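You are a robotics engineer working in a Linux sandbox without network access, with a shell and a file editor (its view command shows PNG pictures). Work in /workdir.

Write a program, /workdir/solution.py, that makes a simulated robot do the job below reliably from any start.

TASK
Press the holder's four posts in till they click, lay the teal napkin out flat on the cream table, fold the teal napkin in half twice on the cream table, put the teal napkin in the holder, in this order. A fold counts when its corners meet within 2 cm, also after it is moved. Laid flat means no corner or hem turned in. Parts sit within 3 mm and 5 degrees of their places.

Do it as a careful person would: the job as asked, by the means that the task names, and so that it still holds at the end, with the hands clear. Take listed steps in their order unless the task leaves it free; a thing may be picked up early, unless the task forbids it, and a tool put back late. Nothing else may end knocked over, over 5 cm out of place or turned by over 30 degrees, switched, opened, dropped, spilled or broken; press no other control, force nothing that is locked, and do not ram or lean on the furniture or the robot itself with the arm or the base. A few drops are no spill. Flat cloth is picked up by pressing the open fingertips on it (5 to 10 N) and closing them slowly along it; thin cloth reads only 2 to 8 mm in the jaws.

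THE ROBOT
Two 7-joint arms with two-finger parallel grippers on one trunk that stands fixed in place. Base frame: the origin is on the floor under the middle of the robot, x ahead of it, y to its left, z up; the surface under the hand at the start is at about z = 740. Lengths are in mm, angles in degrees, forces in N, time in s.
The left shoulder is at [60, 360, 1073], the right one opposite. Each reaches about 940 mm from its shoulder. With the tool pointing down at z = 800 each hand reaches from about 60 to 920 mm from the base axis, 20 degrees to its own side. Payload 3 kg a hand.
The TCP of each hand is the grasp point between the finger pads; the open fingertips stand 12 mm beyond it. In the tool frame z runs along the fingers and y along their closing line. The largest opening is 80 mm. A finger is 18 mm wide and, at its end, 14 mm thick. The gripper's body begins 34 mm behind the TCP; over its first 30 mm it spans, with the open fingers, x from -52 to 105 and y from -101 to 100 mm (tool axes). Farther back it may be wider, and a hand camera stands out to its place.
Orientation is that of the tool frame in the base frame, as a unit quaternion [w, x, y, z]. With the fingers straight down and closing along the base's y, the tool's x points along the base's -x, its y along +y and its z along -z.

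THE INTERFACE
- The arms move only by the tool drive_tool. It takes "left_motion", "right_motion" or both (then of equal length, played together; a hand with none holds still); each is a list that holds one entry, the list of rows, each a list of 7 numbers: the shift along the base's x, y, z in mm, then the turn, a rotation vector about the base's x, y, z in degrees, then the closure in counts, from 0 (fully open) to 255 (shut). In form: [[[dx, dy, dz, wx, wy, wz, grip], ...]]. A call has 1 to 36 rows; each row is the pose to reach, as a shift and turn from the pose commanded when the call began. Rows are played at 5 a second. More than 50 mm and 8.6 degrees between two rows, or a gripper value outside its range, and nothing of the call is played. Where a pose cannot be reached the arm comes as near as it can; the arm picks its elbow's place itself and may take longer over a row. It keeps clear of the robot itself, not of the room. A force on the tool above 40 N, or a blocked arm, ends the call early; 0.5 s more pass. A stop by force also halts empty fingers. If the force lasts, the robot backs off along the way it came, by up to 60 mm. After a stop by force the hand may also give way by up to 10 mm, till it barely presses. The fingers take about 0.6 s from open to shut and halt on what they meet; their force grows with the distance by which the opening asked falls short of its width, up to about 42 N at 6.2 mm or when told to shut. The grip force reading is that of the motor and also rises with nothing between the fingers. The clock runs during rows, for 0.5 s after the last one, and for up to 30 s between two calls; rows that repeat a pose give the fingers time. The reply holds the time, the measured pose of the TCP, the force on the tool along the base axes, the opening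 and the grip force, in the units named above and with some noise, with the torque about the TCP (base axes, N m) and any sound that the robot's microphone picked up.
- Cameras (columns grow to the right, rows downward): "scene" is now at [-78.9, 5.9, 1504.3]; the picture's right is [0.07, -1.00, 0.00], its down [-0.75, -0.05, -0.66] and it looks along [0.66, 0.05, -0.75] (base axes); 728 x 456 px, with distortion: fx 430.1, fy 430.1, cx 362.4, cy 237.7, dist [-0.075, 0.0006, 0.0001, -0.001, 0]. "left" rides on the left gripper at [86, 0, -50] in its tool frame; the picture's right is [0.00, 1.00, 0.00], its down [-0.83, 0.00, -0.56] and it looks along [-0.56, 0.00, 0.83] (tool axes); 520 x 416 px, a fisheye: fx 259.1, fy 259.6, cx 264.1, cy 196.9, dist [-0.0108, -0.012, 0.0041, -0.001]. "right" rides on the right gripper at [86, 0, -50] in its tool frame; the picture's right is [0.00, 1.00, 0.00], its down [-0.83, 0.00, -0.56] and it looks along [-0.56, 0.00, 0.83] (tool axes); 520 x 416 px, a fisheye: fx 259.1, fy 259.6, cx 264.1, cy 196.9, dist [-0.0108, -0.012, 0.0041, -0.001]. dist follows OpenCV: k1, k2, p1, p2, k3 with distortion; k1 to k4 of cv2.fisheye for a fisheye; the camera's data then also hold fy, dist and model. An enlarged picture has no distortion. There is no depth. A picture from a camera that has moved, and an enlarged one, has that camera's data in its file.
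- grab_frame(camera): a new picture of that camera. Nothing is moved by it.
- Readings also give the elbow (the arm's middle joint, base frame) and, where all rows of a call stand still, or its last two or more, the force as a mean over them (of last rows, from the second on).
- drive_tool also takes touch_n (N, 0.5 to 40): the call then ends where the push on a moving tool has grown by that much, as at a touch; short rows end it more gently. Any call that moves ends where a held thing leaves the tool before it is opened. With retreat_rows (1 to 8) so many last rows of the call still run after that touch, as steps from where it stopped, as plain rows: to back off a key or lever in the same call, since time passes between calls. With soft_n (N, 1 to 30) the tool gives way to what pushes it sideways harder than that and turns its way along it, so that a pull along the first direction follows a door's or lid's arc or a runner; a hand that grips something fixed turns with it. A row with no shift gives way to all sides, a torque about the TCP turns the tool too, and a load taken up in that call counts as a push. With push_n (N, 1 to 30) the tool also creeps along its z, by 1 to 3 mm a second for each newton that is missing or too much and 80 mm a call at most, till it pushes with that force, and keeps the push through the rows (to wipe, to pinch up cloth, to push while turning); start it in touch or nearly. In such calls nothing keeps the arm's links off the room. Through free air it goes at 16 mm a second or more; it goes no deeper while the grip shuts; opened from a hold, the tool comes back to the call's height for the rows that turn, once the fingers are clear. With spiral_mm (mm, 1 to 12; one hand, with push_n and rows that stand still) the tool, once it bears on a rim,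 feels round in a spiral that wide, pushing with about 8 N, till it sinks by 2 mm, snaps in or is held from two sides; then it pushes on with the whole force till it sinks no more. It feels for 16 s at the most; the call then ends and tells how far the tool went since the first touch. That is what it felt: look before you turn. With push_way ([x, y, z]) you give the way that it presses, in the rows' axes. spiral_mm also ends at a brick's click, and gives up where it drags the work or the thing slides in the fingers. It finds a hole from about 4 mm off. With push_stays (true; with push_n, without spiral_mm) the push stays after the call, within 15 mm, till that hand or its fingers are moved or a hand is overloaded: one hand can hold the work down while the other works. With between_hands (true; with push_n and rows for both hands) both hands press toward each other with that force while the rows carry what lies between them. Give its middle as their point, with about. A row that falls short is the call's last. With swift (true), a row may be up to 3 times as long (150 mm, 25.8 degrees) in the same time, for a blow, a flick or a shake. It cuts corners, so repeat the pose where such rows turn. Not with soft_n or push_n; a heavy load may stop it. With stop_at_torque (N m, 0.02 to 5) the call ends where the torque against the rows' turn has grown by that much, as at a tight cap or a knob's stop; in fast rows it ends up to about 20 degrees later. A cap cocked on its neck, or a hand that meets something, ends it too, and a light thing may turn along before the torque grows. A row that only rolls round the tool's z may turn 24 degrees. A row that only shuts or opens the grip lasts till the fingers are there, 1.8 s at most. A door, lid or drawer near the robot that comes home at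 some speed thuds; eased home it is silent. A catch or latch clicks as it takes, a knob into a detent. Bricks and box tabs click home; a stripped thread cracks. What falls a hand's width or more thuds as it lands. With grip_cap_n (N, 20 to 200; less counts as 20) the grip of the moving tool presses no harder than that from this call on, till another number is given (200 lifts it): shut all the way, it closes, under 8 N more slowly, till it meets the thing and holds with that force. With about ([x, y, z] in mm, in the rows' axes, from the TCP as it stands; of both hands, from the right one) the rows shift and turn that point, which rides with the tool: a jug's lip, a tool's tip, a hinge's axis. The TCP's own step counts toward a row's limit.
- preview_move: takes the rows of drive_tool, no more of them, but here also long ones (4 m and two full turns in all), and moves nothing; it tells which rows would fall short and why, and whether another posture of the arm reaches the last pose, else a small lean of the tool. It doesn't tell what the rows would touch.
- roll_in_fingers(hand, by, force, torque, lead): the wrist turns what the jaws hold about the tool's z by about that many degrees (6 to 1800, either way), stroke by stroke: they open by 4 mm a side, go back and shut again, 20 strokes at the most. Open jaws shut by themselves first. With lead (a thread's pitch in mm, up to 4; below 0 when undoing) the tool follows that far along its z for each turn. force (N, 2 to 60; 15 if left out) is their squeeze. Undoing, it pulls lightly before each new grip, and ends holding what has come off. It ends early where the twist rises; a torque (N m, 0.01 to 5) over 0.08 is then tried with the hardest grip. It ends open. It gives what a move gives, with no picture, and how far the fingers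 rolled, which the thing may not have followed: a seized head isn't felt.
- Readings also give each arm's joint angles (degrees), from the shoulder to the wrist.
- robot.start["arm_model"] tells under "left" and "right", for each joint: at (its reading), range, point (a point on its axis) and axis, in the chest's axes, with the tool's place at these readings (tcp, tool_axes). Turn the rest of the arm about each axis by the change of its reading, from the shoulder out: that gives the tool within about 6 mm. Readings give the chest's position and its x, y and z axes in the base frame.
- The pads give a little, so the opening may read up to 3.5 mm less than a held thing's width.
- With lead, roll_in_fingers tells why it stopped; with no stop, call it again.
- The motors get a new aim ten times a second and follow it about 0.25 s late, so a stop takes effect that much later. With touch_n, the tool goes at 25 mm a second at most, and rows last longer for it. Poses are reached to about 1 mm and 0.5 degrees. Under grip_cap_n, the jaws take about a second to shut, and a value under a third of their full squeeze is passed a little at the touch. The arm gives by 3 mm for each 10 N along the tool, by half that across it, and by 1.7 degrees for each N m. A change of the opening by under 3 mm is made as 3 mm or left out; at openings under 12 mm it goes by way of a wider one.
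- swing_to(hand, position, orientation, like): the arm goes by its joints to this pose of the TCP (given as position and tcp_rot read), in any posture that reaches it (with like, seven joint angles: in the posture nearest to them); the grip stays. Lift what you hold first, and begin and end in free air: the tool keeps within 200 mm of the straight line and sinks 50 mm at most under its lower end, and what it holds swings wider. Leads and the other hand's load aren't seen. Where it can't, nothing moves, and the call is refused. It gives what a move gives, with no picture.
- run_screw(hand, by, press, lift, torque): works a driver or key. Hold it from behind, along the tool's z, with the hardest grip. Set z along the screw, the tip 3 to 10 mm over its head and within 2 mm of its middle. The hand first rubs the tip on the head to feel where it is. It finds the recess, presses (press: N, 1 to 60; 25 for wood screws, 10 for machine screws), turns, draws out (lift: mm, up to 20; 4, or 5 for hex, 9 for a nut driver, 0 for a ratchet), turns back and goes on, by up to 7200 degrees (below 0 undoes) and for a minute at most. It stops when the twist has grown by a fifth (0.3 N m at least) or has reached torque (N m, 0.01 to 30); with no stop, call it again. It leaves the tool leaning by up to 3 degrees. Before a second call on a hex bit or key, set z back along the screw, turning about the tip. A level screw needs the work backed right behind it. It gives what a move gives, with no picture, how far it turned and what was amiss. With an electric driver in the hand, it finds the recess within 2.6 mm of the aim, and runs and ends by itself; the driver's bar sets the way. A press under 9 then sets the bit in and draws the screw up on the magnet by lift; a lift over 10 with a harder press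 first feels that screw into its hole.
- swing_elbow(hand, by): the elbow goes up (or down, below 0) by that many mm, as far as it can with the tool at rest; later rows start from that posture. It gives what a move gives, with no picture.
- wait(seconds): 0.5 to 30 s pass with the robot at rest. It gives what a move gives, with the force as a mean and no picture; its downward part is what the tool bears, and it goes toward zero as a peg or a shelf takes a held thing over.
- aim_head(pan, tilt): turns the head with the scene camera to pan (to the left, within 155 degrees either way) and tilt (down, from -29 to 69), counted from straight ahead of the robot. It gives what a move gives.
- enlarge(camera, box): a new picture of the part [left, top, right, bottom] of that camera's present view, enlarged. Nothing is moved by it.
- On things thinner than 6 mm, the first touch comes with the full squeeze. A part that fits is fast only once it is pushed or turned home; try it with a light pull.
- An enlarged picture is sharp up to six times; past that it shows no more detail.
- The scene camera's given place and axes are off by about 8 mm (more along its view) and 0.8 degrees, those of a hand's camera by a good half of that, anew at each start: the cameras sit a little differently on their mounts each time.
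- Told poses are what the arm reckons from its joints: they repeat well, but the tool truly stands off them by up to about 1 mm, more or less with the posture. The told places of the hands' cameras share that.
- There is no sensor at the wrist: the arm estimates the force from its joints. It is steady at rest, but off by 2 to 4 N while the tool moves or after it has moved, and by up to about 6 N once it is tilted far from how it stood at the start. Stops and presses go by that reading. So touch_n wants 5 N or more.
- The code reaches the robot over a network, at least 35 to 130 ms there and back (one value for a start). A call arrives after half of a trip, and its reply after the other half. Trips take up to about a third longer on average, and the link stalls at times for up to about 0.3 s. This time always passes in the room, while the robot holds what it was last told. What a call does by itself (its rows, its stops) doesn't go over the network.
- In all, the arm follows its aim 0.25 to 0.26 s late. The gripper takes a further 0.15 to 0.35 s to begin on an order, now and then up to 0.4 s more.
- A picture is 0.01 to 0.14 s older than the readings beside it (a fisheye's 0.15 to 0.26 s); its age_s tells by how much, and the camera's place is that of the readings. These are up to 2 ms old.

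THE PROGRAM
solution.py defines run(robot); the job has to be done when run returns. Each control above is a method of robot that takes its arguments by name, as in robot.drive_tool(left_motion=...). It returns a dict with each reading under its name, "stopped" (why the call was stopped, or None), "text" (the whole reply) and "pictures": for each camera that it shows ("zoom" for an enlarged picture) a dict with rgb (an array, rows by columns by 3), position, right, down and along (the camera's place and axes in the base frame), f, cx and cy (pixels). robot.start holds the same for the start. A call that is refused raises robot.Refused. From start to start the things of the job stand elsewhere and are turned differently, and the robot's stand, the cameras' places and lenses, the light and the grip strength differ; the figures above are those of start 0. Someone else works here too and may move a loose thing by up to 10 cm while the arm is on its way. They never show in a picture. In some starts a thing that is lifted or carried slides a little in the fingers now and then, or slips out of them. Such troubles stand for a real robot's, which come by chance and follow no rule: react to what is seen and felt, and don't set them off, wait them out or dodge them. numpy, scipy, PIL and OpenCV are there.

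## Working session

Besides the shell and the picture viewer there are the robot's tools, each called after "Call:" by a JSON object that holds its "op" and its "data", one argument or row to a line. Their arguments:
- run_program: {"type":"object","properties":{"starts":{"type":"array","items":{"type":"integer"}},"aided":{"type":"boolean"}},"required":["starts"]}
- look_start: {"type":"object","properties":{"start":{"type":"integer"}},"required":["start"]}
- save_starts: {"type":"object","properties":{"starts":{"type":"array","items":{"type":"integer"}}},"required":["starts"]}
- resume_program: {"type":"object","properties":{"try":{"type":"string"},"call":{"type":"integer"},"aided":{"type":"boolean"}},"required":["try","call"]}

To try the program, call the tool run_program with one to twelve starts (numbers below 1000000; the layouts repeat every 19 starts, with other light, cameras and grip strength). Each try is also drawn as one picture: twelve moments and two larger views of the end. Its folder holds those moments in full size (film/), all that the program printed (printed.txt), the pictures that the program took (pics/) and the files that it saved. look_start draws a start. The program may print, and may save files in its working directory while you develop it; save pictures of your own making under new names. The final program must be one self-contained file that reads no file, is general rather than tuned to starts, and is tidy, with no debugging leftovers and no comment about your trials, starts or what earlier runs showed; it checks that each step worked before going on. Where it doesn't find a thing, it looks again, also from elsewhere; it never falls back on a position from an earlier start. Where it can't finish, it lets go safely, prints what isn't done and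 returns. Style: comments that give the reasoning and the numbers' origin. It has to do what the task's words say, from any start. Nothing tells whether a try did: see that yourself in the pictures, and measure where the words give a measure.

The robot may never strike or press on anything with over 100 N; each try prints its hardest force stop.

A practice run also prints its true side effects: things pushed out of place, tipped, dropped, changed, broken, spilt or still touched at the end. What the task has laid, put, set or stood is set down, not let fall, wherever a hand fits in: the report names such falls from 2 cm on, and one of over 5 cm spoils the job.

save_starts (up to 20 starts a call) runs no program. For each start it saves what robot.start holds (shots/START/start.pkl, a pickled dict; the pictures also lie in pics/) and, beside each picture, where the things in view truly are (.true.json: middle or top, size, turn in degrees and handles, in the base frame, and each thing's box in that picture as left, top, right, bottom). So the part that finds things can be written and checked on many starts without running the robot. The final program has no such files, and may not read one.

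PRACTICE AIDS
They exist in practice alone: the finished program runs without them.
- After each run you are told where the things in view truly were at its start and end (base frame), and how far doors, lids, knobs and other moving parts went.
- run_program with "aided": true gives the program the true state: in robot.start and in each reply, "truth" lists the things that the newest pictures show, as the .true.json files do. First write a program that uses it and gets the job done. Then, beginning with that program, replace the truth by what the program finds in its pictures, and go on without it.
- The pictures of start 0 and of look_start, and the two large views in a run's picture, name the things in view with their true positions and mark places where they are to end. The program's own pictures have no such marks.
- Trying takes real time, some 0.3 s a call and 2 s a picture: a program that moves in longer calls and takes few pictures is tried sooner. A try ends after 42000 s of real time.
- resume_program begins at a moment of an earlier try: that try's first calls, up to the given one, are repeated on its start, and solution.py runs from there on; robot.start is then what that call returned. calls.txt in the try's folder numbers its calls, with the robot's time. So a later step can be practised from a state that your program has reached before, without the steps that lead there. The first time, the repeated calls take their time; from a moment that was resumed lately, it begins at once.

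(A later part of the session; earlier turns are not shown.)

View /workdir/v/a.png

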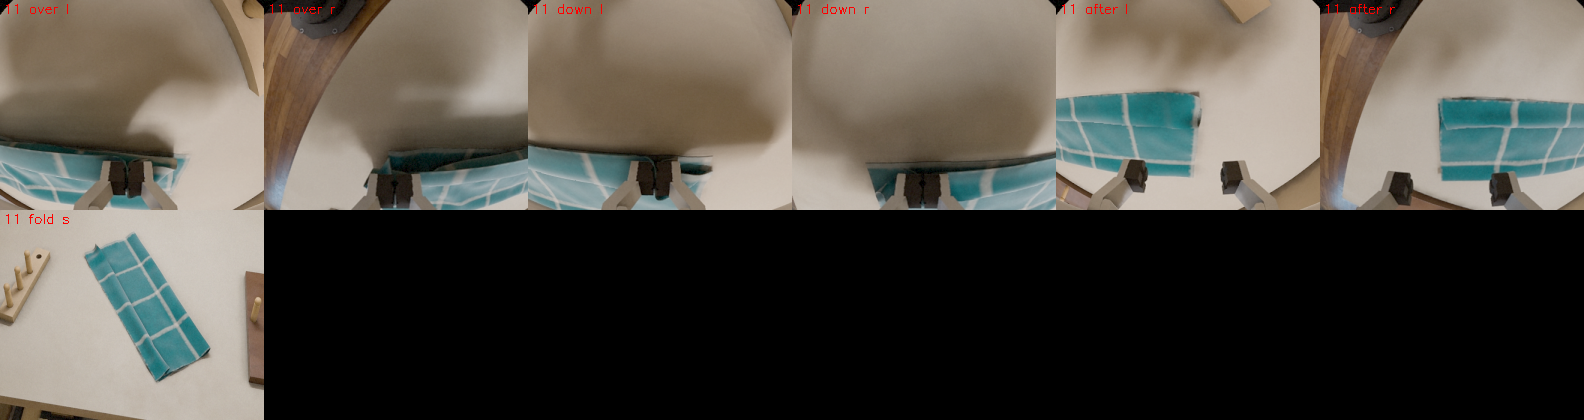

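```bash
cd /workdir; ls; ls src; wc -l src/*.py; cat src/a_core.py
```

```text
bak
pics
runs
shots
solution.py
src
start0
v
a_core.py
b_vision.py
base0.py
build.py
c_room.py
d_posts.py
dev.py
e_shape.py
f_cloth.py
g_napkin.py
h_main.py
layouts.py
lg.sh
sheet.py
x1.py
x2.py
x3.py
x4.py
z0.py
z1.py
z10.py
z11.py
z12.py
z13.py
z14.py
z15.py
z16.py
z17.py
z18.py
z19.py
z2.py
z20.py
z21.py
z22.py
z23.py
z24.py
z3.py
z4.py
z5.py
z6.py
z6h.py
z7.py
z8.py
z9.py
zdev.py
   377 src/a_core.py
   290 src/b_vision.py
    63 src/base0.py
    20 src/build.py
   305 src/c_room.py
   438 src/d_posts.py
    34 src/dev.py
   166 src/e_shape.py
   245 src/f_cloth.py
   399 src/g_napkin.py
    19 src/h_main.py
    13 src/layouts.py
    28 src/sheet.py
    26 src/x1.py
    31 src/x2.py
     8 src/x3.py
    24 src/x4.py
     0 src/z0.py
    15 src/z1.py
    24 src/z10.py
    17 src/z11.py
     8 src/z12.py
     5 src/z13.py
     3 src/z14.py
    36 src/z15.py
    29 src/z16.py
    10 src/z17.py
     3 src/z18.py
     4 src/z19.py
    93 src/z2.py
    27 src/z20.py
    55 src/z21.py
   110 src/z22.py
    61 src/z23.py
    66 src/z24.py
    74 src/z3.py
    47 src/z4.py
    63 src/z5.py
    53 src/z6.py
    45 src/z6h.py
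    55 src/z7.py
     3 src/z8.py
    19 src/z9.py
    34 src/zdev.py
  3445 total
import contextlib
import itertools
import math

import cv2
import numpy as np
from scipy import ndimage, optimize
from scipy.spatial.transform import Rotation
import time, pickle, json  # DEV
np.set_printoptions(precision=1, suppress=True, linewidth=200)  # DEV
def log(*a): open("log.txt", "a").write(" ".join(str(x) for x in a) + "\n")  # DEV

# Lengths are in mm, angles in degrees, forces in N; places are in the base frame.

# ---- The robot, from its description ----
HANDS = ("left", "right")
OTHER = {"left": "right", "right": "left"}
SIDE = {"left": 1.0, "right": -1.0}
SHOULDER = {"left": np.array([60.0, 360.0, 1073.0]), "right": np.array([60.0, -360.0, 1073.0])}
DOWN = np.diag([-1.0, 1.0, -1.0])   # fingers down, hand camera toward the robot
UP = np.array([0.0, 0.0, 1.0])
FULL_OPEN = 80.0
TIP = 12.0                          # the fingertips stand this far beyond the TCP
FINGER = (18.0, 14.0)               # a fingertip's width and thickness
WRIST_BACK, WRIST_OFF = 207.0, 88.0  # the wrist's middle from the TCP (arm model)
UPPER_ARM, FOREARM = 327.0, 393.0   # (arm model)
ELBOW_MAX_Y = 388.0                 # the elbow bulges by 95 mm, and the wall on the left may stand at 515
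ARM_MAX, ARM_MIN = 690.0, 245.0     # shoulder to wrist: 719 stretched, 225 folded, less a margin
ROLL_RANGE = {"left": (-195.0, 105.0), "right": (-105.0, 195.0)}  # last joint, less 14 degrees
MAX_ROWS = 36

TABLE_Z = 740.0


class Trouble(Exception):
    """A step has failed in a way that trying again does not mend."""


# ---- Geometry ----

def unit(v):
    v = np.asarray(v, float)
    return v / max(np.linalg.norm(v), 1e-9)


def heading(deg):
    """The level unit vector at that angle from the base's x."""
    return np.array([math.cos(math.radians(deg)), math.sin(math.radians(deg))])


def angle_of(v):
    return math.degrees(math.atan2(v[1], v[0]))


def wrap(deg, period=360.0):
    return (deg + period / 2) % period - period / 2


def left_of(v):
    return np.array([-v[1], v[0]])


def at(xy, z):
    return np.array([xy[0], xy[1], z], float)


def dist(a, b):
    return float(np.linalg.norm(np.asarray(a, float) - np.asarray(b, float)))


def placed(points, pose):
    """Points of a thing's own plane in the base frame; its pose is (x, y, angle)."""
    u = heading(pose[2])
    return np.asarray(pose[:2]) + np.asarray(points, float) @ np.array([u, left_of(u)])


def rectangle(length, width):
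    return np.array([[-1, -1], [1, -1], [1, 1], [-1, 1]]) * [length / 2, width / 2]


class Pose:
    """A tool pose: the TCP, a yaw about the vertical and a lean.

    At yaw 0 the hand camera looks along +x and the jaws close along y. The
    lean is a level vector: the fingers point that way by its length in degrees.
    Blending these numbers never winds the wrist the long way round.
    """

    def __init__(self, p, yaw=0.0, lean=(0.0, 0.0)):
        self.p, self.yaw, self.lean = np.array(p, float), float(yaw), np.array(lean, float)

    @property
    def rot(self):
        swing, turn = (cv2.Rodrigues(np.radians(v))[0] for v in ([self.lean[1], -self.lean[0], 0], [0, 0, self.yaw]))
        return swing @ turn @ DOWN

    def moved(self, shift):
        return Pose(self.p + shift, self.yaw, self.lean)

    @property
    def tilt(self):
        return float(self.lean @ heading(self.yaw))

    def at_height(self, z):
        return Pose(at(self.p, z), self.yaw, self.lean)

    def blend(self, other, t):
        return Pose(self.p + t * (other.p - self.p), self.yaw + t * (other.yaw - self.yaw),
                    self.lean + t * (other.lean - self.lean))
    def __repr__(self): return f"<{self.p} yaw {self.yaw:.0f} lean {self.lean}>"  # DEV


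def tilted(p, yaw, tilt):
    """A pose tilted about the jaws' closing line, so both fingertips stay level; above 0 the camera dips."""
    return Pose(p, yaw, tilt * heading(yaw))


def dip(tilt):
    """How far under the TCP a tilted finger's lowest edge lies."""
    return TIP * math.cos(math.radians(tilt)) + FINGER[0] / 2 * math.sin(math.radians(abs(tilt)))


def bearing(hand, p):
    """The direction from that hand's shoulder to a place."""
    return angle_of(np.asarray(p)[:2] - SHOULDER[hand][:2])


def wrist_of(hand, pose):
    z = pose.rot[:, 2]
    flange = pose.p - WRIST_BACK * z
    # The wrist's middle lies beside the tool's axis, toward the forearm, which comes from above.
    back = SHOULDER[hand] + 150.0 * UP - flange
    return flange + WRIST_OFF * unit(back - (back @ z) * z)


def elbow_of(hand, wrist):
    """The elbow stands in the arm's upright plane; a hand drawn in sends it back and outward."""
    arm = wrist - SHOULDER[hand]
    length = np.linalg.norm(arm)
    rise = math.asin(arm[2] / length) + math.acos((UPPER_ARM ** 2 + length ** 2 - FOREARM ** 2) / (2 * UPPER_ARM * length))
    return SHOULDER[hand] + UPPER_ARM * at(math.cos(rise) * unit(arm[:2]), math.sin(rise))


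def reaches(hand, pose, spare=0.0):
    """Whether the arm gets there with its last joint in range and its elbow off the wall."""
    wrist, (low, high) = wrist_of(hand, pose), ROLL_RANGE[hand]
    return (ARM_MIN + spare <= dist(wrist, SHOULDER[hand]) <= ARM_MAX - spare
            and low <= pose.yaw - bearing(hand, pose.p) <= high
            and (hand == "right" or elbow_of(hand, wrist)[1] < max(ELBOW_MAX_Y, wrist[1])))


def wrist_bend(hand, pose):
    """The angle between forearm and fingers at a pose within reach."""
    wrist = wrist_of(hand, pose)
    return math.degrees(math.acos(unit(wrist - elbow_of(hand, wrist)) @ pose.rot[:, 2]))


# ---- Cameras ----

class View:
    """A picture with its camera's place, corrected by a mount error (turn, shift in its axes)."""

    def __init__(self, picture, error=np.zeros(6)):
        self.picture, self.rgb = picture, picture["rgb"]
        told = np.array([picture["right"], picture["down"], picture["along"]], float).T
        told = Rotation.from_matrix(told).as_matrix()
        self.axes = told @ Rotation.from_rotvec(error[:3], degrees=True).as_matrix()
        self.eye = np.asarray(picture["position"], float) + told @ error[3:]
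        self.focal = np.array([picture["f"], picture.get("fy", picture["f"])])
        self.middle = np.array([picture["cx"], picture["cy"]])
        self.size = np.array(self.rgb.shape[1::-1])

    def project(self, points):
        """The pixels of points (any shape ending in 3)."""
        c = (np.asarray(points, float) - self.eye) @ self.axes
        k, model = self.picture.get("dist"), self.picture.get("model")
        if model == "fisheye":
            r = np.maximum(np.hypot(c[..., 0], c[..., 1]), 1e-9)
            t = np.arctan2(r, c[..., 2])
            bent = t * (1 + k[0] * t ** 2 + k[1] * t ** 4 + k[2] * t ** 6 + k[3] * t ** 8)
            xy = c[..., :2] * (np.where(t < 1.5, bent, 9.0) / r)[..., None]
        else:
            xy = c[..., :2] / np.maximum(c[..., 2:], 1.0)
            if model == "radial":
                x, y = np.clip(xy[..., 0], -1.5, 1.5), np.clip(xy[..., 1], -1.5, 1.5)
                r2 = x * x + y * y
                gain = 1 + k[0] * r2 + k[1] * r2 ** 2 + k[4] * r2 ** 3
                xy = np.stack([x * gain + 2 * k[2] * x * y + k[3] * (r2 + 2 * x * x),
                               y * gain + k[2] * (r2 + 2 * y * y) + 2 * k[3] * x * y], -1)
        return xy * self.focal + self.middle

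    def rays(self, pixels):
        """Unit directions in the base frame through pixels (n by 2)."""
        xy = (np.asarray(pixels, float).reshape(-1, 1, 2) - self.middle) / self.focal
        k, model = self.picture.get("dist"), self.picture.get("model")
        if model == "fisheye":
            xy = cv2.fisheye.undistortPoints(xy, np.eye(3), np.asarray(k, float))
        elif model == "radial":
            xy = cv2.undistortPoints(xy, np.eye(3), np.asarray(k, float))
        d = np.c_[xy.reshape(-1, 2), np.ones(len(xy))] @ self.axes.T
        return d / np.linalg.norm(d, axis=1, keepdims=True)

    def on_level(self, pixels, z):
        """Where the rays through pixels meet the level plane at height z (n by 2)."""
        d = self.rays(pixels)
        return (self.eye + d * ((z - self.eye[2]) / np.minimum(d[:, 2], -1e-3))[:, None])[:, :2]

    def sample(self, points, image=None):
        """The picture's values at points (rows by columns by 3); 0 outside the picture."""
        uv = self.project(points).astype(np.float32)
        return cv2.remap(self.rgb if image is None else image, uv[..., 0], uv[..., 1], cv2.INTER_LINEAR)


class Chart:
    """A level map seen from above, with x up and y to the left, `step` mm to a cell."""

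    def __init__(self, centre, half, step):
        self.step = step
        self.origin = np.asarray(centre[:2], float) + half
        self.shape = tuple(np.round(np.ones(2) * 2 * half / step).astype(int) + 1)

    def places(self, cells):
        return self.origin - np.asarray(cells, float)[..., ::-1] * self.step

    def cells(self, places):
        """(column, row) of places."""
        return ((self.origin - np.asarray(places, float)[..., :2]) / self.step)[..., ::-1]

    def grid(self, z):
        rows, cols = np.indices(self.shape)
        return np.dstack([self.places(np.dstack([cols, rows])), np.full(self.shape, float(z))])

    def mask(self, polygon):
        out = np.zeros(self.shape, np.uint8)
        cv2.fillPoly(out, [np.round(self.cells(polygon) * 16).astype(np.int32)], 1, shift=4)
        return out > 0


# ---- The robot's calls ----

class Rig:
    """Keeps the latest readings and turns poses into rows."""

    def __init__(self, robot):
        self.robot = robot
        self.now = dict(robot.start)
        self.opening = {h: self.width(h) if self.width(h) > 16 else 0.0 for h in HANDS}
        self.mount = {c: np.zeros(6) for c in ("scene",) + HANDS}
        self.clicks = 0

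    def note(self, reply):
        self.now.update(reply)
        self.clicks += "snap" in str(reply.get("heard"))
        if reply.get("heard"): log("      heard", reply["heard"], self.now["time_s"])  # DEV
        if self.now["left_elbow"][1] > 410: log("      ELBOW", self.now["left_elbow"], self.pose("left"), self.now["left_joint angles"])  # DEV
        return reply

    def width(self, hand):
        return self.now[hand + "_width"]

    def force(self, hand):
        return np.array(self.now[hand + "_wrist_force"], float)

    def rot(self, hand):
        w, x, y, z = self.now[hand + "_tcp_rot"]
        return Rotation.from_quat([x, y, z, w]).as_matrix()

    def pose(self, hand):
        rot, p = self.rot(hand), self.now[hand + "_position"]
        z = rot[:, 2]
        lean = unit(z[:2]) * math.degrees(math.acos(np.clip(-z[2], -1, 1)))
        yaw = angle_of((Pose(p, 0.0, lean).rot @ DOWN).T @ -rot[:, 0])
        middle = bearing(hand, p) + np.mean(ROLL_RANGE[hand])
        return Pose(p, middle + wrap(yaw - middle), lean)

    @staticmethod
    def row(p0, rot0, p, rot, opening):
        turn = Rotation.from_matrix(rot @ rot0.T).as_rotvec(degrees=True)
        return [*map(float, p - p0), *map(float, turn), int(np.clip(round(255 * (1 - opening / FULL_OPEN)), 0, 255))]

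    def can_follow(self, way):
        """Whether the robot's own preview finds a list of {hand: pose} within reach and clear of itself."""
        motions = {hand + "_motion": [[self.row(self.pose(hand).p, self.rot(hand), poses[hand].p, poses[hand].rot, 0)
                                       for poses in way]] for hand in way[0]}
        try:
            text = self.robot.preview_move(**motions)["text"]
        except self.robot.Refused:
            log("      preview refused")  # DEV
            return False
        if "fall short" in text: log("      preview", text.replace("\n", " | ")[:200])  # DEV
        return "fall short" not in text

    def play(self, rows, **options):
        """Plays {hand: [(pose or None for 'stay', opening), ...]}; a stop ends it."""
        count = len(next(iter(rows.values())))
        base = {h: (self.pose(h).p, self.rot(h)) for h in rows}
        for first in range(0, count, MAX_ROWS):
            motions = {}
            for hand, steps in rows.items():
                p0, rot0 = base[hand]
                out = []
                for pose, opening in steps[first:first + MAX_ROWS]:
                    p, rot = (p0, rot0) if pose is None else (pose.p, pose.rot)
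                    out.append(self.row(p0, rot0, p, rot, opening))
                base[hand], self.opening[hand] = (p, rot), opening
                motions[hand + "_motion"] = [out]
            reply = self.note(self.robot.drive_tool(**motions, **options))
            if reply["stopped"]:
                log("      stop:", reply["stopped"][:110], {h: self.pose(h) for h in rows})  # DEV
                break
        return reply

    def follow(self, ways, speed=200.0, opening=None, rest=0, **options):
        """Takes the hands through {hand: [poses]} together, starting and ending gently."""
        ways = {h: [self.pose(h)] + list(w) for h, w in ways.items()}
        legs = len(next(iter(ways.values()))) - 1
        # Each leg's length in rows: five rows a second, at most 45 mm and 7.5 degrees a row.
        spans = [max(max(dist(w[i].p, w[i + 1].p) / min(speed / 5, 45.0),
                         math.hypot(w[i + 1].yaw - w[i].yaw, dist(w[i].lean, w[i + 1].lean)) / 7.0, 1e-3)
                     for w in ways.values()) for i in range(legs)]
        marks = np.r_[0.0, np.cumsum(spans)]
        count = math.ceil(marks[-1]) + (1 if marks[-1] > 1.5 else 0)
        steps = np.ones(count)
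        steps[[0, -1]] = 0.5
        times = np.interp(np.cumsum(steps) / steps.sum() * marks[-1], marks, np.arange(legs + 1))
        rows = {}
        for hand, way in ways.items():
            gap = self.opening[hand] if opening is None else opening
            poses = [way[min(int(t), legs - 1)].blend(way[min(int(t), legs - 1) + 1], t - min(int(t), legs - 1))
                     for t in times]
            rows[hand] = [(pose, gap) for pose in poses + poses[-1:] * rest]
        return self.play(rows, **options)

    def go(self, goals, **options):
        return self.follow({h: [pose] for h, pose in goals.items()}, **options)

    def set_jaws(self, hands, opening, rows=1, rest=2, **options):
        """Takes the jaws to that opening in so many rows, with the hands at rest."""
        return self.play({h: [(None, w) for w in np.linspace(self.opening[h], opening, rows + 1)[1:]]
                          + [(None, opening)] * rest for h in hands}, **options)

    def swing(self, hand, pose, joints):
        """Goes to a pose by the joints, to the posture nearest to those angles; by rows if that is refused."""
        x, y, z, w = map(float, Rotation.from_matrix(pose.rot).as_quat())
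        try:
            self.note(self.robot.swing_to(hand=hand, position=pose.p.tolist(), orientation=[w, x, y, z],
                                          like=[float(angle) for angle in joints]))
        except self.robot.Refused:
            log("      swing refused")  # DEV
            self.go({hand: pose})

    def raise_elbow(self, hand):
        """Brings an elbow that has dodged outward back over its arm, if it can, with the tool at rest."""
        with contextlib.suppress(self.robot.Refused):
            self.note(self.robot.swing_elbow(hand=hand, by=80.0))

    def wait(self, seconds):
        return self.note(self.robot.wait(seconds=seconds))

    def look(self, camera):
        picture = self.note(self.robot.grab_frame(camera=camera))["pictures"][camera]
        return View(picture, self.mount[camera])

    def enlarge(self, view, points):
        """The part of the head's present view that holds these points, enlarged."""
        pixels = view.project(points)
        box = np.r_[np.maximum(pixels.min(0), 0), np.minimum(pixels.max(0), view.size - 1)]
        reply = self.note(self.robot.enlarge(camera="scene", box=[int(v) for v in box]))
        return View(reply["pictures"]["zoom"], self.mount["scene"])
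# DEV<


def devtruth(rig, name):
    t = rig.now.get("truth") or []
    t = t["things"] if isinstance(t, dict) else t
    return [(x.get("centre"), x.get("tilt"), x.get("yaw")) if "own_corners" not in x else (np.array(x["own_corners"]).astype(int).tolist(), x["lies_open"], x["top_z"]) for x in t if x["name"] == name]
# DEV>
```

```bash
cd /workdir; cat src/f_cloth.py
```

```text
# ---- Handling cloth ----

PINCH_JAWS = 44.0           # narrower jaws raise no ridge in a cloth this stiff
PINCH_PUSH = 7.0            # the task gives 5 to 10 N
HOLDING = 0.9               # one layer reads about 1.8 in the jaws, empty ones up to 0.7
TOUCH_Z = TABLE_Z + TIP     # the TCP with the fingertips on the table
OVER_POSTS = 835.0          # the TCP with the fingertips 10 mm over a post
# A brush, as (way out from a corner's tip, fingertips over the table): low to draw out a ruck,
# then higher to turn a standing flap of 16 mm over by its tip, and down on that flap.
BRUSH = ((-52, 4.5), (-26, 4.5), (-12, 9), (6, 9), (6, 1.5))


class Pinch:
    """Where open jaws come down on the cloth, and the angle across which they close, give or take `slack`.

    The hand shifts by `sweep` as they close; at half the jaws' width one finger stands still and the other rakes.
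    With no push, they close just over the cloth, round something that stands up from it.
    """

    def __init__(self, place, angle, jaws=PINCH_JAWS, sweep=(0.0, 0.0), slack=0, push=PINCH_PUSH):
        self.place, self.angle, self.jaws, self.slack, self.push = np.array(place), angle, jaws, slack, push
        self.sweep = np.array(sweep)


class Hold:
    """The hands that hold the cloth, moving as one body; its angle is square to the line between them."""

    def __init__(self, poses, angle=0.0):
        places = [pose.p[:2] for pose in poses.values()]
        self.middle, self.gap = np.mean(places, 0), dist(places[0], places[-1])
        self.angle = wrap(angle_of(places[0] - places[-1]) - 90) if len(poses) == 2 else angle
        self.yaws = {hand: pose.yaw - self.angle for hand, pose in poses.items()}

    def poses(self, middle, z, angle):
        """The hands' poses there, leaning along that angle as little as their reach allows; or None."""
        ahead = heading(angle)
        for lean in (0, 8, -8, 16, -16, 24, -24, 32, 40, 48, 56):
            poses = {hand: Pose(at(middle + SIDE[hand] * self.gap / 2 * left_of(ahead), z), yaw + angle, lean * ahead)
                     for hand, yaw in self.yaws.items()}
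            if all(reaches(hand, pose) for hand, pose in poses.items()):
                return poses
        return None

    def lift_way(self, middle, z, angle):
        """Up by 200 mm at the most, and on in an even turn to that place."""
        low = min(z, TOUCH_Z + 200)
        return [self.poses(self.middle + t * (middle - self.middle), low + t * (z - low),
                           self.angle + t * (angle - self.angle)) for t in np.linspace(0, 1, 5)]


class Hands:
    """Pinches, carries and lets go of the napkin."""

    def __init__(self, room):
        self.room, self.rig = room, room.rig
        self.pinches = {}

    # -- planning --

    @staticmethod
    def footprint(pose):
        """The outline of the hand's body from above."""
        return cv2.convexHull(np.vstack([pose.p + HAND_BODY @ pose.rot.T, pose.p])[:, :2].astype(np.float32))

    def apart(self, poses):
        """Whether the hands keep 15 mm between them."""
        outlines = [self.footprint(pose) for pose in poses]
        return all(cv2.pointPolygonTest(one, tuple(map(float, p)), True) < -15
                   for one, other in itertools.permutations(outlines, 2)
                   for t in (0, 0.25, 0.5, 0.75) for p in (other + t * (np.roll(other, 1, 0) - other))[:, 0])

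    def stances(self, hand, pinch):
        """(cost, pose) of the best ways in which a hand can make that pinch."""
        out = []
        for turn in range(-pinch.slack, pinch.slack + 1, 30):
            for half in range(-2, 3):
                yaw = wrap(pinch.angle, 180) + turn + 180 * half
                poses = (tilted(at(pinch.place, self.room.level_at(pinch.place) + dip(tilt)), yaw, tilt)
                         for tilt in (0, 12, -15, 22, -28))
                # With the wrist nearly straight the arm misjudges its push, by as much as 60 N.
                pose = next((pose for pose in poses if self.room.clear(hand, pose, pinch.jaws)
                             and (wrist_bend(hand, pose) > 20 or not pinch.push)), None)
                if pose is not None:
                    out.append((0.3 * abs(turn) + abs(pose.tilt) + 0.1 * abs(yaw - bearing(hand, pinch.place)), pose))
        return sorted(out, key=lambda option: option[0])[:7]

    def plan(self, pinches, route):
        """The best poses for {hand: pinch} from which `route` finds the hold a clear way; or None."""
        options = itertools.product(*(self.stances(hand, pinch) for hand, pinch in pinches.items()))
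        previews = 0
        for option in sorted(options, key=lambda option: sum(cost for cost, _ in option)):
            poses = {hand: pose for hand, (_, pose) in zip(pinches, option)}
            way = self.apart(poses.values()) and route(Hold(poses))
            if way and all(way) and all(self.room.clear(hand, pose, 0.0) for stop in way for hand, pose in stop.items()):
                above = [{hand: self.rig.pose(hand).blend(pose.at_height(TRAVEL_Z + 30), t) for hand, pose in poses.items()}
                         for t in (0.5, 1)]
                if self.rig.can_follow(above + [poses] + way):
                    return poses
                previews += 1
                if previews == 3:
                    break
        return None

    # -- moving --

    def holds(self, hand):
        return self.rig.width(hand) > HOLDING

    def poses(self, hands=None):
        return {hand: self.rig.pose(hand) for hand in hands or self.pinches}

    def shift(self, by, hands=None, **options):
        return self.rig.go({hand: pose.moved(by) for hand, pose in self.poses(hands).items()}, **options)

    def hover(self, pinches, poses):
        """Takes the open hands to over their poses; False if they didn't get there."""
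        self.pinches = pinches
        jaws = max(pinch.jaws for pinch in pinches.values())
        self.rig.follow({h: [pose.at_height(TRAVEL_Z + 30), pose.at_height(TRAVEL_Z)] for h, pose in poses.items()},
                        speed=225, opening=jaws, rest=1)
        for hand in poses:
            self.room.mind_elbow(hand)
        return all(dist(self.rig.pose(h).p, pose.at_height(TRAVEL_Z).p) < 8 for h, pose in poses.items())

    def descend(self, poses, jaws=None):
        """Comes down to those poses; from a post's height on by touch, since things may have been moved."""
        self.rig.go({h: pose.at_height(max(min(self.rig.pose(h).p[2], OVER_POSTS), pose.p[2] + 20)) for h, pose in poses.items()},
                    speed=150, opening=jaws)
        self.rig.go(poses, speed=40, touch_n=12)

    def press(self, force, hands):
        """Lets the hands creep down till they push with that force."""
        for _ in range(5):
            self.rig.play({h: [(None, self.rig.opening[h])] * 5 for h in hands}, push_n=force, push_way=STRAIGHT_DOWN)
            if min(self.rig.force(hand)[2] for hand in hands) > 0.7 * force:
                break

    def work_jaws(self, opening, shifts, rows, **options):
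        """Takes the jaws evenly to an opening while each hand of {hand: shift} shifts level."""
        steps = np.r_[np.linspace(0, 1, rows + 1)[1:], 1, 1]
        self.rig.play({h: [(pose.moved(at(t * shifts[h], 0)), (1 - t) * self.rig.opening[h] + t * opening) for t in steps]
                       for h, pose in self.poses(shifts).items()}, **options)

    def pinch(self, poses, jaws=None):
        """From above, presses the fingers on the cloth, closes them and lifts a little; True if all hold."""
        push = max(pinch.push for pinch in self.pinches.values())
        self.descend({h: pose.moved((10 if push else 7) * UP) for h, pose in poses.items()}, jaws)
        if push:
            self.press(push, poses)
        off = [(self.rig.pose(h).p - poses[h].p) for h in poses]; f = [self.rig.force(h)[2] for h in poses]  # DEV
        self.work_jaws(0.0, {h: self.pinches[h].sweep for h in poses}, 8,
                       **(dict(push_n=push, push_way=STRAIGHT_DOWN) if push else {}))
        self.shift(15 * UP, poses, speed=60)
        log("  pinch", *poses.values(), "off", *off, "F", np.array(f), "w", [self.rig.width(h) for h in poses], "t", self.rig.now["time_s"])  # DEV
        return all(map(self.holds, poses))

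    def carry(self, way, speed, rest=1):
        """Takes the hands through a list of {hand: pose}; True if they get to its end and still hold.

        A call ends early where a hand loses its hold or an elbow has to dodge, so it goes on from there.
        """
        way = list(filter(None, way))
        for _ in range(4):
            way = [self.poses()] + way
            reply = self.rig.follow({h: [poses[h] for poses in way[1:]] for h in self.pinches}, speed, rest=rest)
            now = self.poses()
            if all(dist(now[h].p, way[-1][h].p) < 8 for h in now):
                return all(map(self.holds, now))
            log("  short", now, [l for l in reply["text"].splitlines() if "out of reach" in l])  # DEV
            if "blocked" in str(reply["stopped"]):
                self.rig.raise_elbow("left")
            elif max(np.linalg.norm(self.rig.force(hand)) for hand in now) > 25:
                break
            detours = [sum(dist(a[h].p, now[h].p) + dist(now[h].p, b[h].p) - dist(a[h].p, b[h].p) for h in now)
                       for a, b in zip(way, way[1:])]
            way = way[int(np.argmin(detours)) + 1:]
        return False

    def draw_taut(self, most, ease):
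        """Parts the hands slowly till the cloth pulls, and eases off, or till they are `most` apart."""
        hold = Hold(self.poses())

        def part(by, **options):
            way = at(left_of(heading(hold.angle)) * by / 2, 0)
            return self.rig.go({h: pose.moved(SIDE[h] * way) for h, pose in self.poses().items()}, **options)

        if len(self.pinches) == 2 and hold.gap < most and part(most - hold.gap, speed=14, touch_n=6)["stopped"]:
            f = [self.rig.force(h)[1] for h in HANDS]  # DEV
            part(-ease, speed=40)
            log("  taut", round(hold.gap), round(Hold(self.poses()).gap), np.array(f), np.array([self.rig.force(h)[1] for h in HANDS]))  # DEV

    def set_down(self):
        """Where a carry has ended early, takes the cloth down to the middle of the lane."""
        if any(self.holds(h) and pose.p[2] > self.room.level_at(pose.p) + TIP + 40 for h, pose in self.poses().items()):
            hold = Hold(self.poses())
            log("  set down", self.poses())  # DEV
            high = max(TRAVEL_Z, *(pose.p[2] for pose in self.poses().values()))
            spot = np.array([self.room.table[0] - 20, self.room.lane])
            self.carry([hold.poses(hold.middle, high, hold.angle), hold.poses(spot - [60, 0], high, hold.angle / 2),
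                        hold.poses(spot, OVER_POSTS, 0)], 120)
            if all(pose.p[2] < OVER_POSTS + 10 for pose in self.poses().values()):
                self.descend({h: pose.at_height(TOUCH_Z + 14) for h, pose in self.poses().items()})

    def let_go(self, shifts=None):
        """Opens the jaws and rises."""
        self.set_down()
        self.work_jaws(max(pinch.jaws for pinch in self.pinches.values()),
                       shifts or {h: -pinch.sweep for h, pinch in self.pinches.items()}, 6)
        self.shift(40 * UP, speed=80)
        self.rig.go({h: pose.at_height(max(pose.p[2], TRAVEL_Z + 55)) for h, pose in self.poses().items()})

    def heap_aside(self, outline, avoid):
        """Lifts the napkin by a pinch near its middle, but off the places to avoid, and heaps it on open table."""
        spot = self.room.open_spot(130.0)

        def route(hold):
            return [hold.poses(place, TOUCH_Z + z, 0) for place, z in
                    ((hold.middle, 150), (hold.middle, 350), (spot - [50, 0], 350), (spot, 150), (spot + [40, 0], 25))]

        places = [place for place in Chart(outline.middle, 120.0, 20.0).grid(0)[..., :2].reshape(-1, 2)
                  if outline.depth(place) > 20 and all(dist(place, other) > 45 for other in avoid)]
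        for place, hand in itertools.product(sorted(places, key=lambda place: dist(place, outline.middle)), HANDS):
            pinches = {hand: Pinch(place, 0, 56.0, slack=90)}
            poses = self.plan(pinches, route)
            if poses:
                if self.hover(pinches, poses) and self.pinch(poses):
                    self.carry(route(Hold(self.poses())), 120)
                return self.let_go()

    def stroke(self, place, out):
        """(hand, poses) of a brush outward over a corner, begun with the camera over that corner; or None."""
        strokes = []
        for hand, tilt, turn in itertools.product(HANDS, (0, 12, -15, -28), range(-180, 181, 30)):
            way = [tilted(at(place + step * out, TABLE_Z + dip(tilt) + gap), bearing(hand, place) + turn, tilt)
                   for step, gap in BRUSH]
            if all(self.room.clear(hand, pose, 0.0) for pose in (way[0], way[-1])) and reaches(hand, way[0].at_height(TRAVEL_Z + 55)):
                cost = abs(tilt) + 15 * heading(way[0].yaw) @ out + 0.05 * abs(turn) - 10 * SIDE[hand] * out[1]
                strokes.append((cost, hand, way))
        return min(strokes, key=lambda stroke: stroke[0])[1:] if strokes else None

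    def brush(self, hand, way):
        """Makes that stroke with shut fingers, and rests on the corner, since a crease gives slowly."""
        self.descend({hand: way[0]}, 0.0)
        self.rig.follow({hand: way[1:]}, speed=25, rest=8, touch_n=12)
        self.shift(25 * UP, [hand], speed=80)
```

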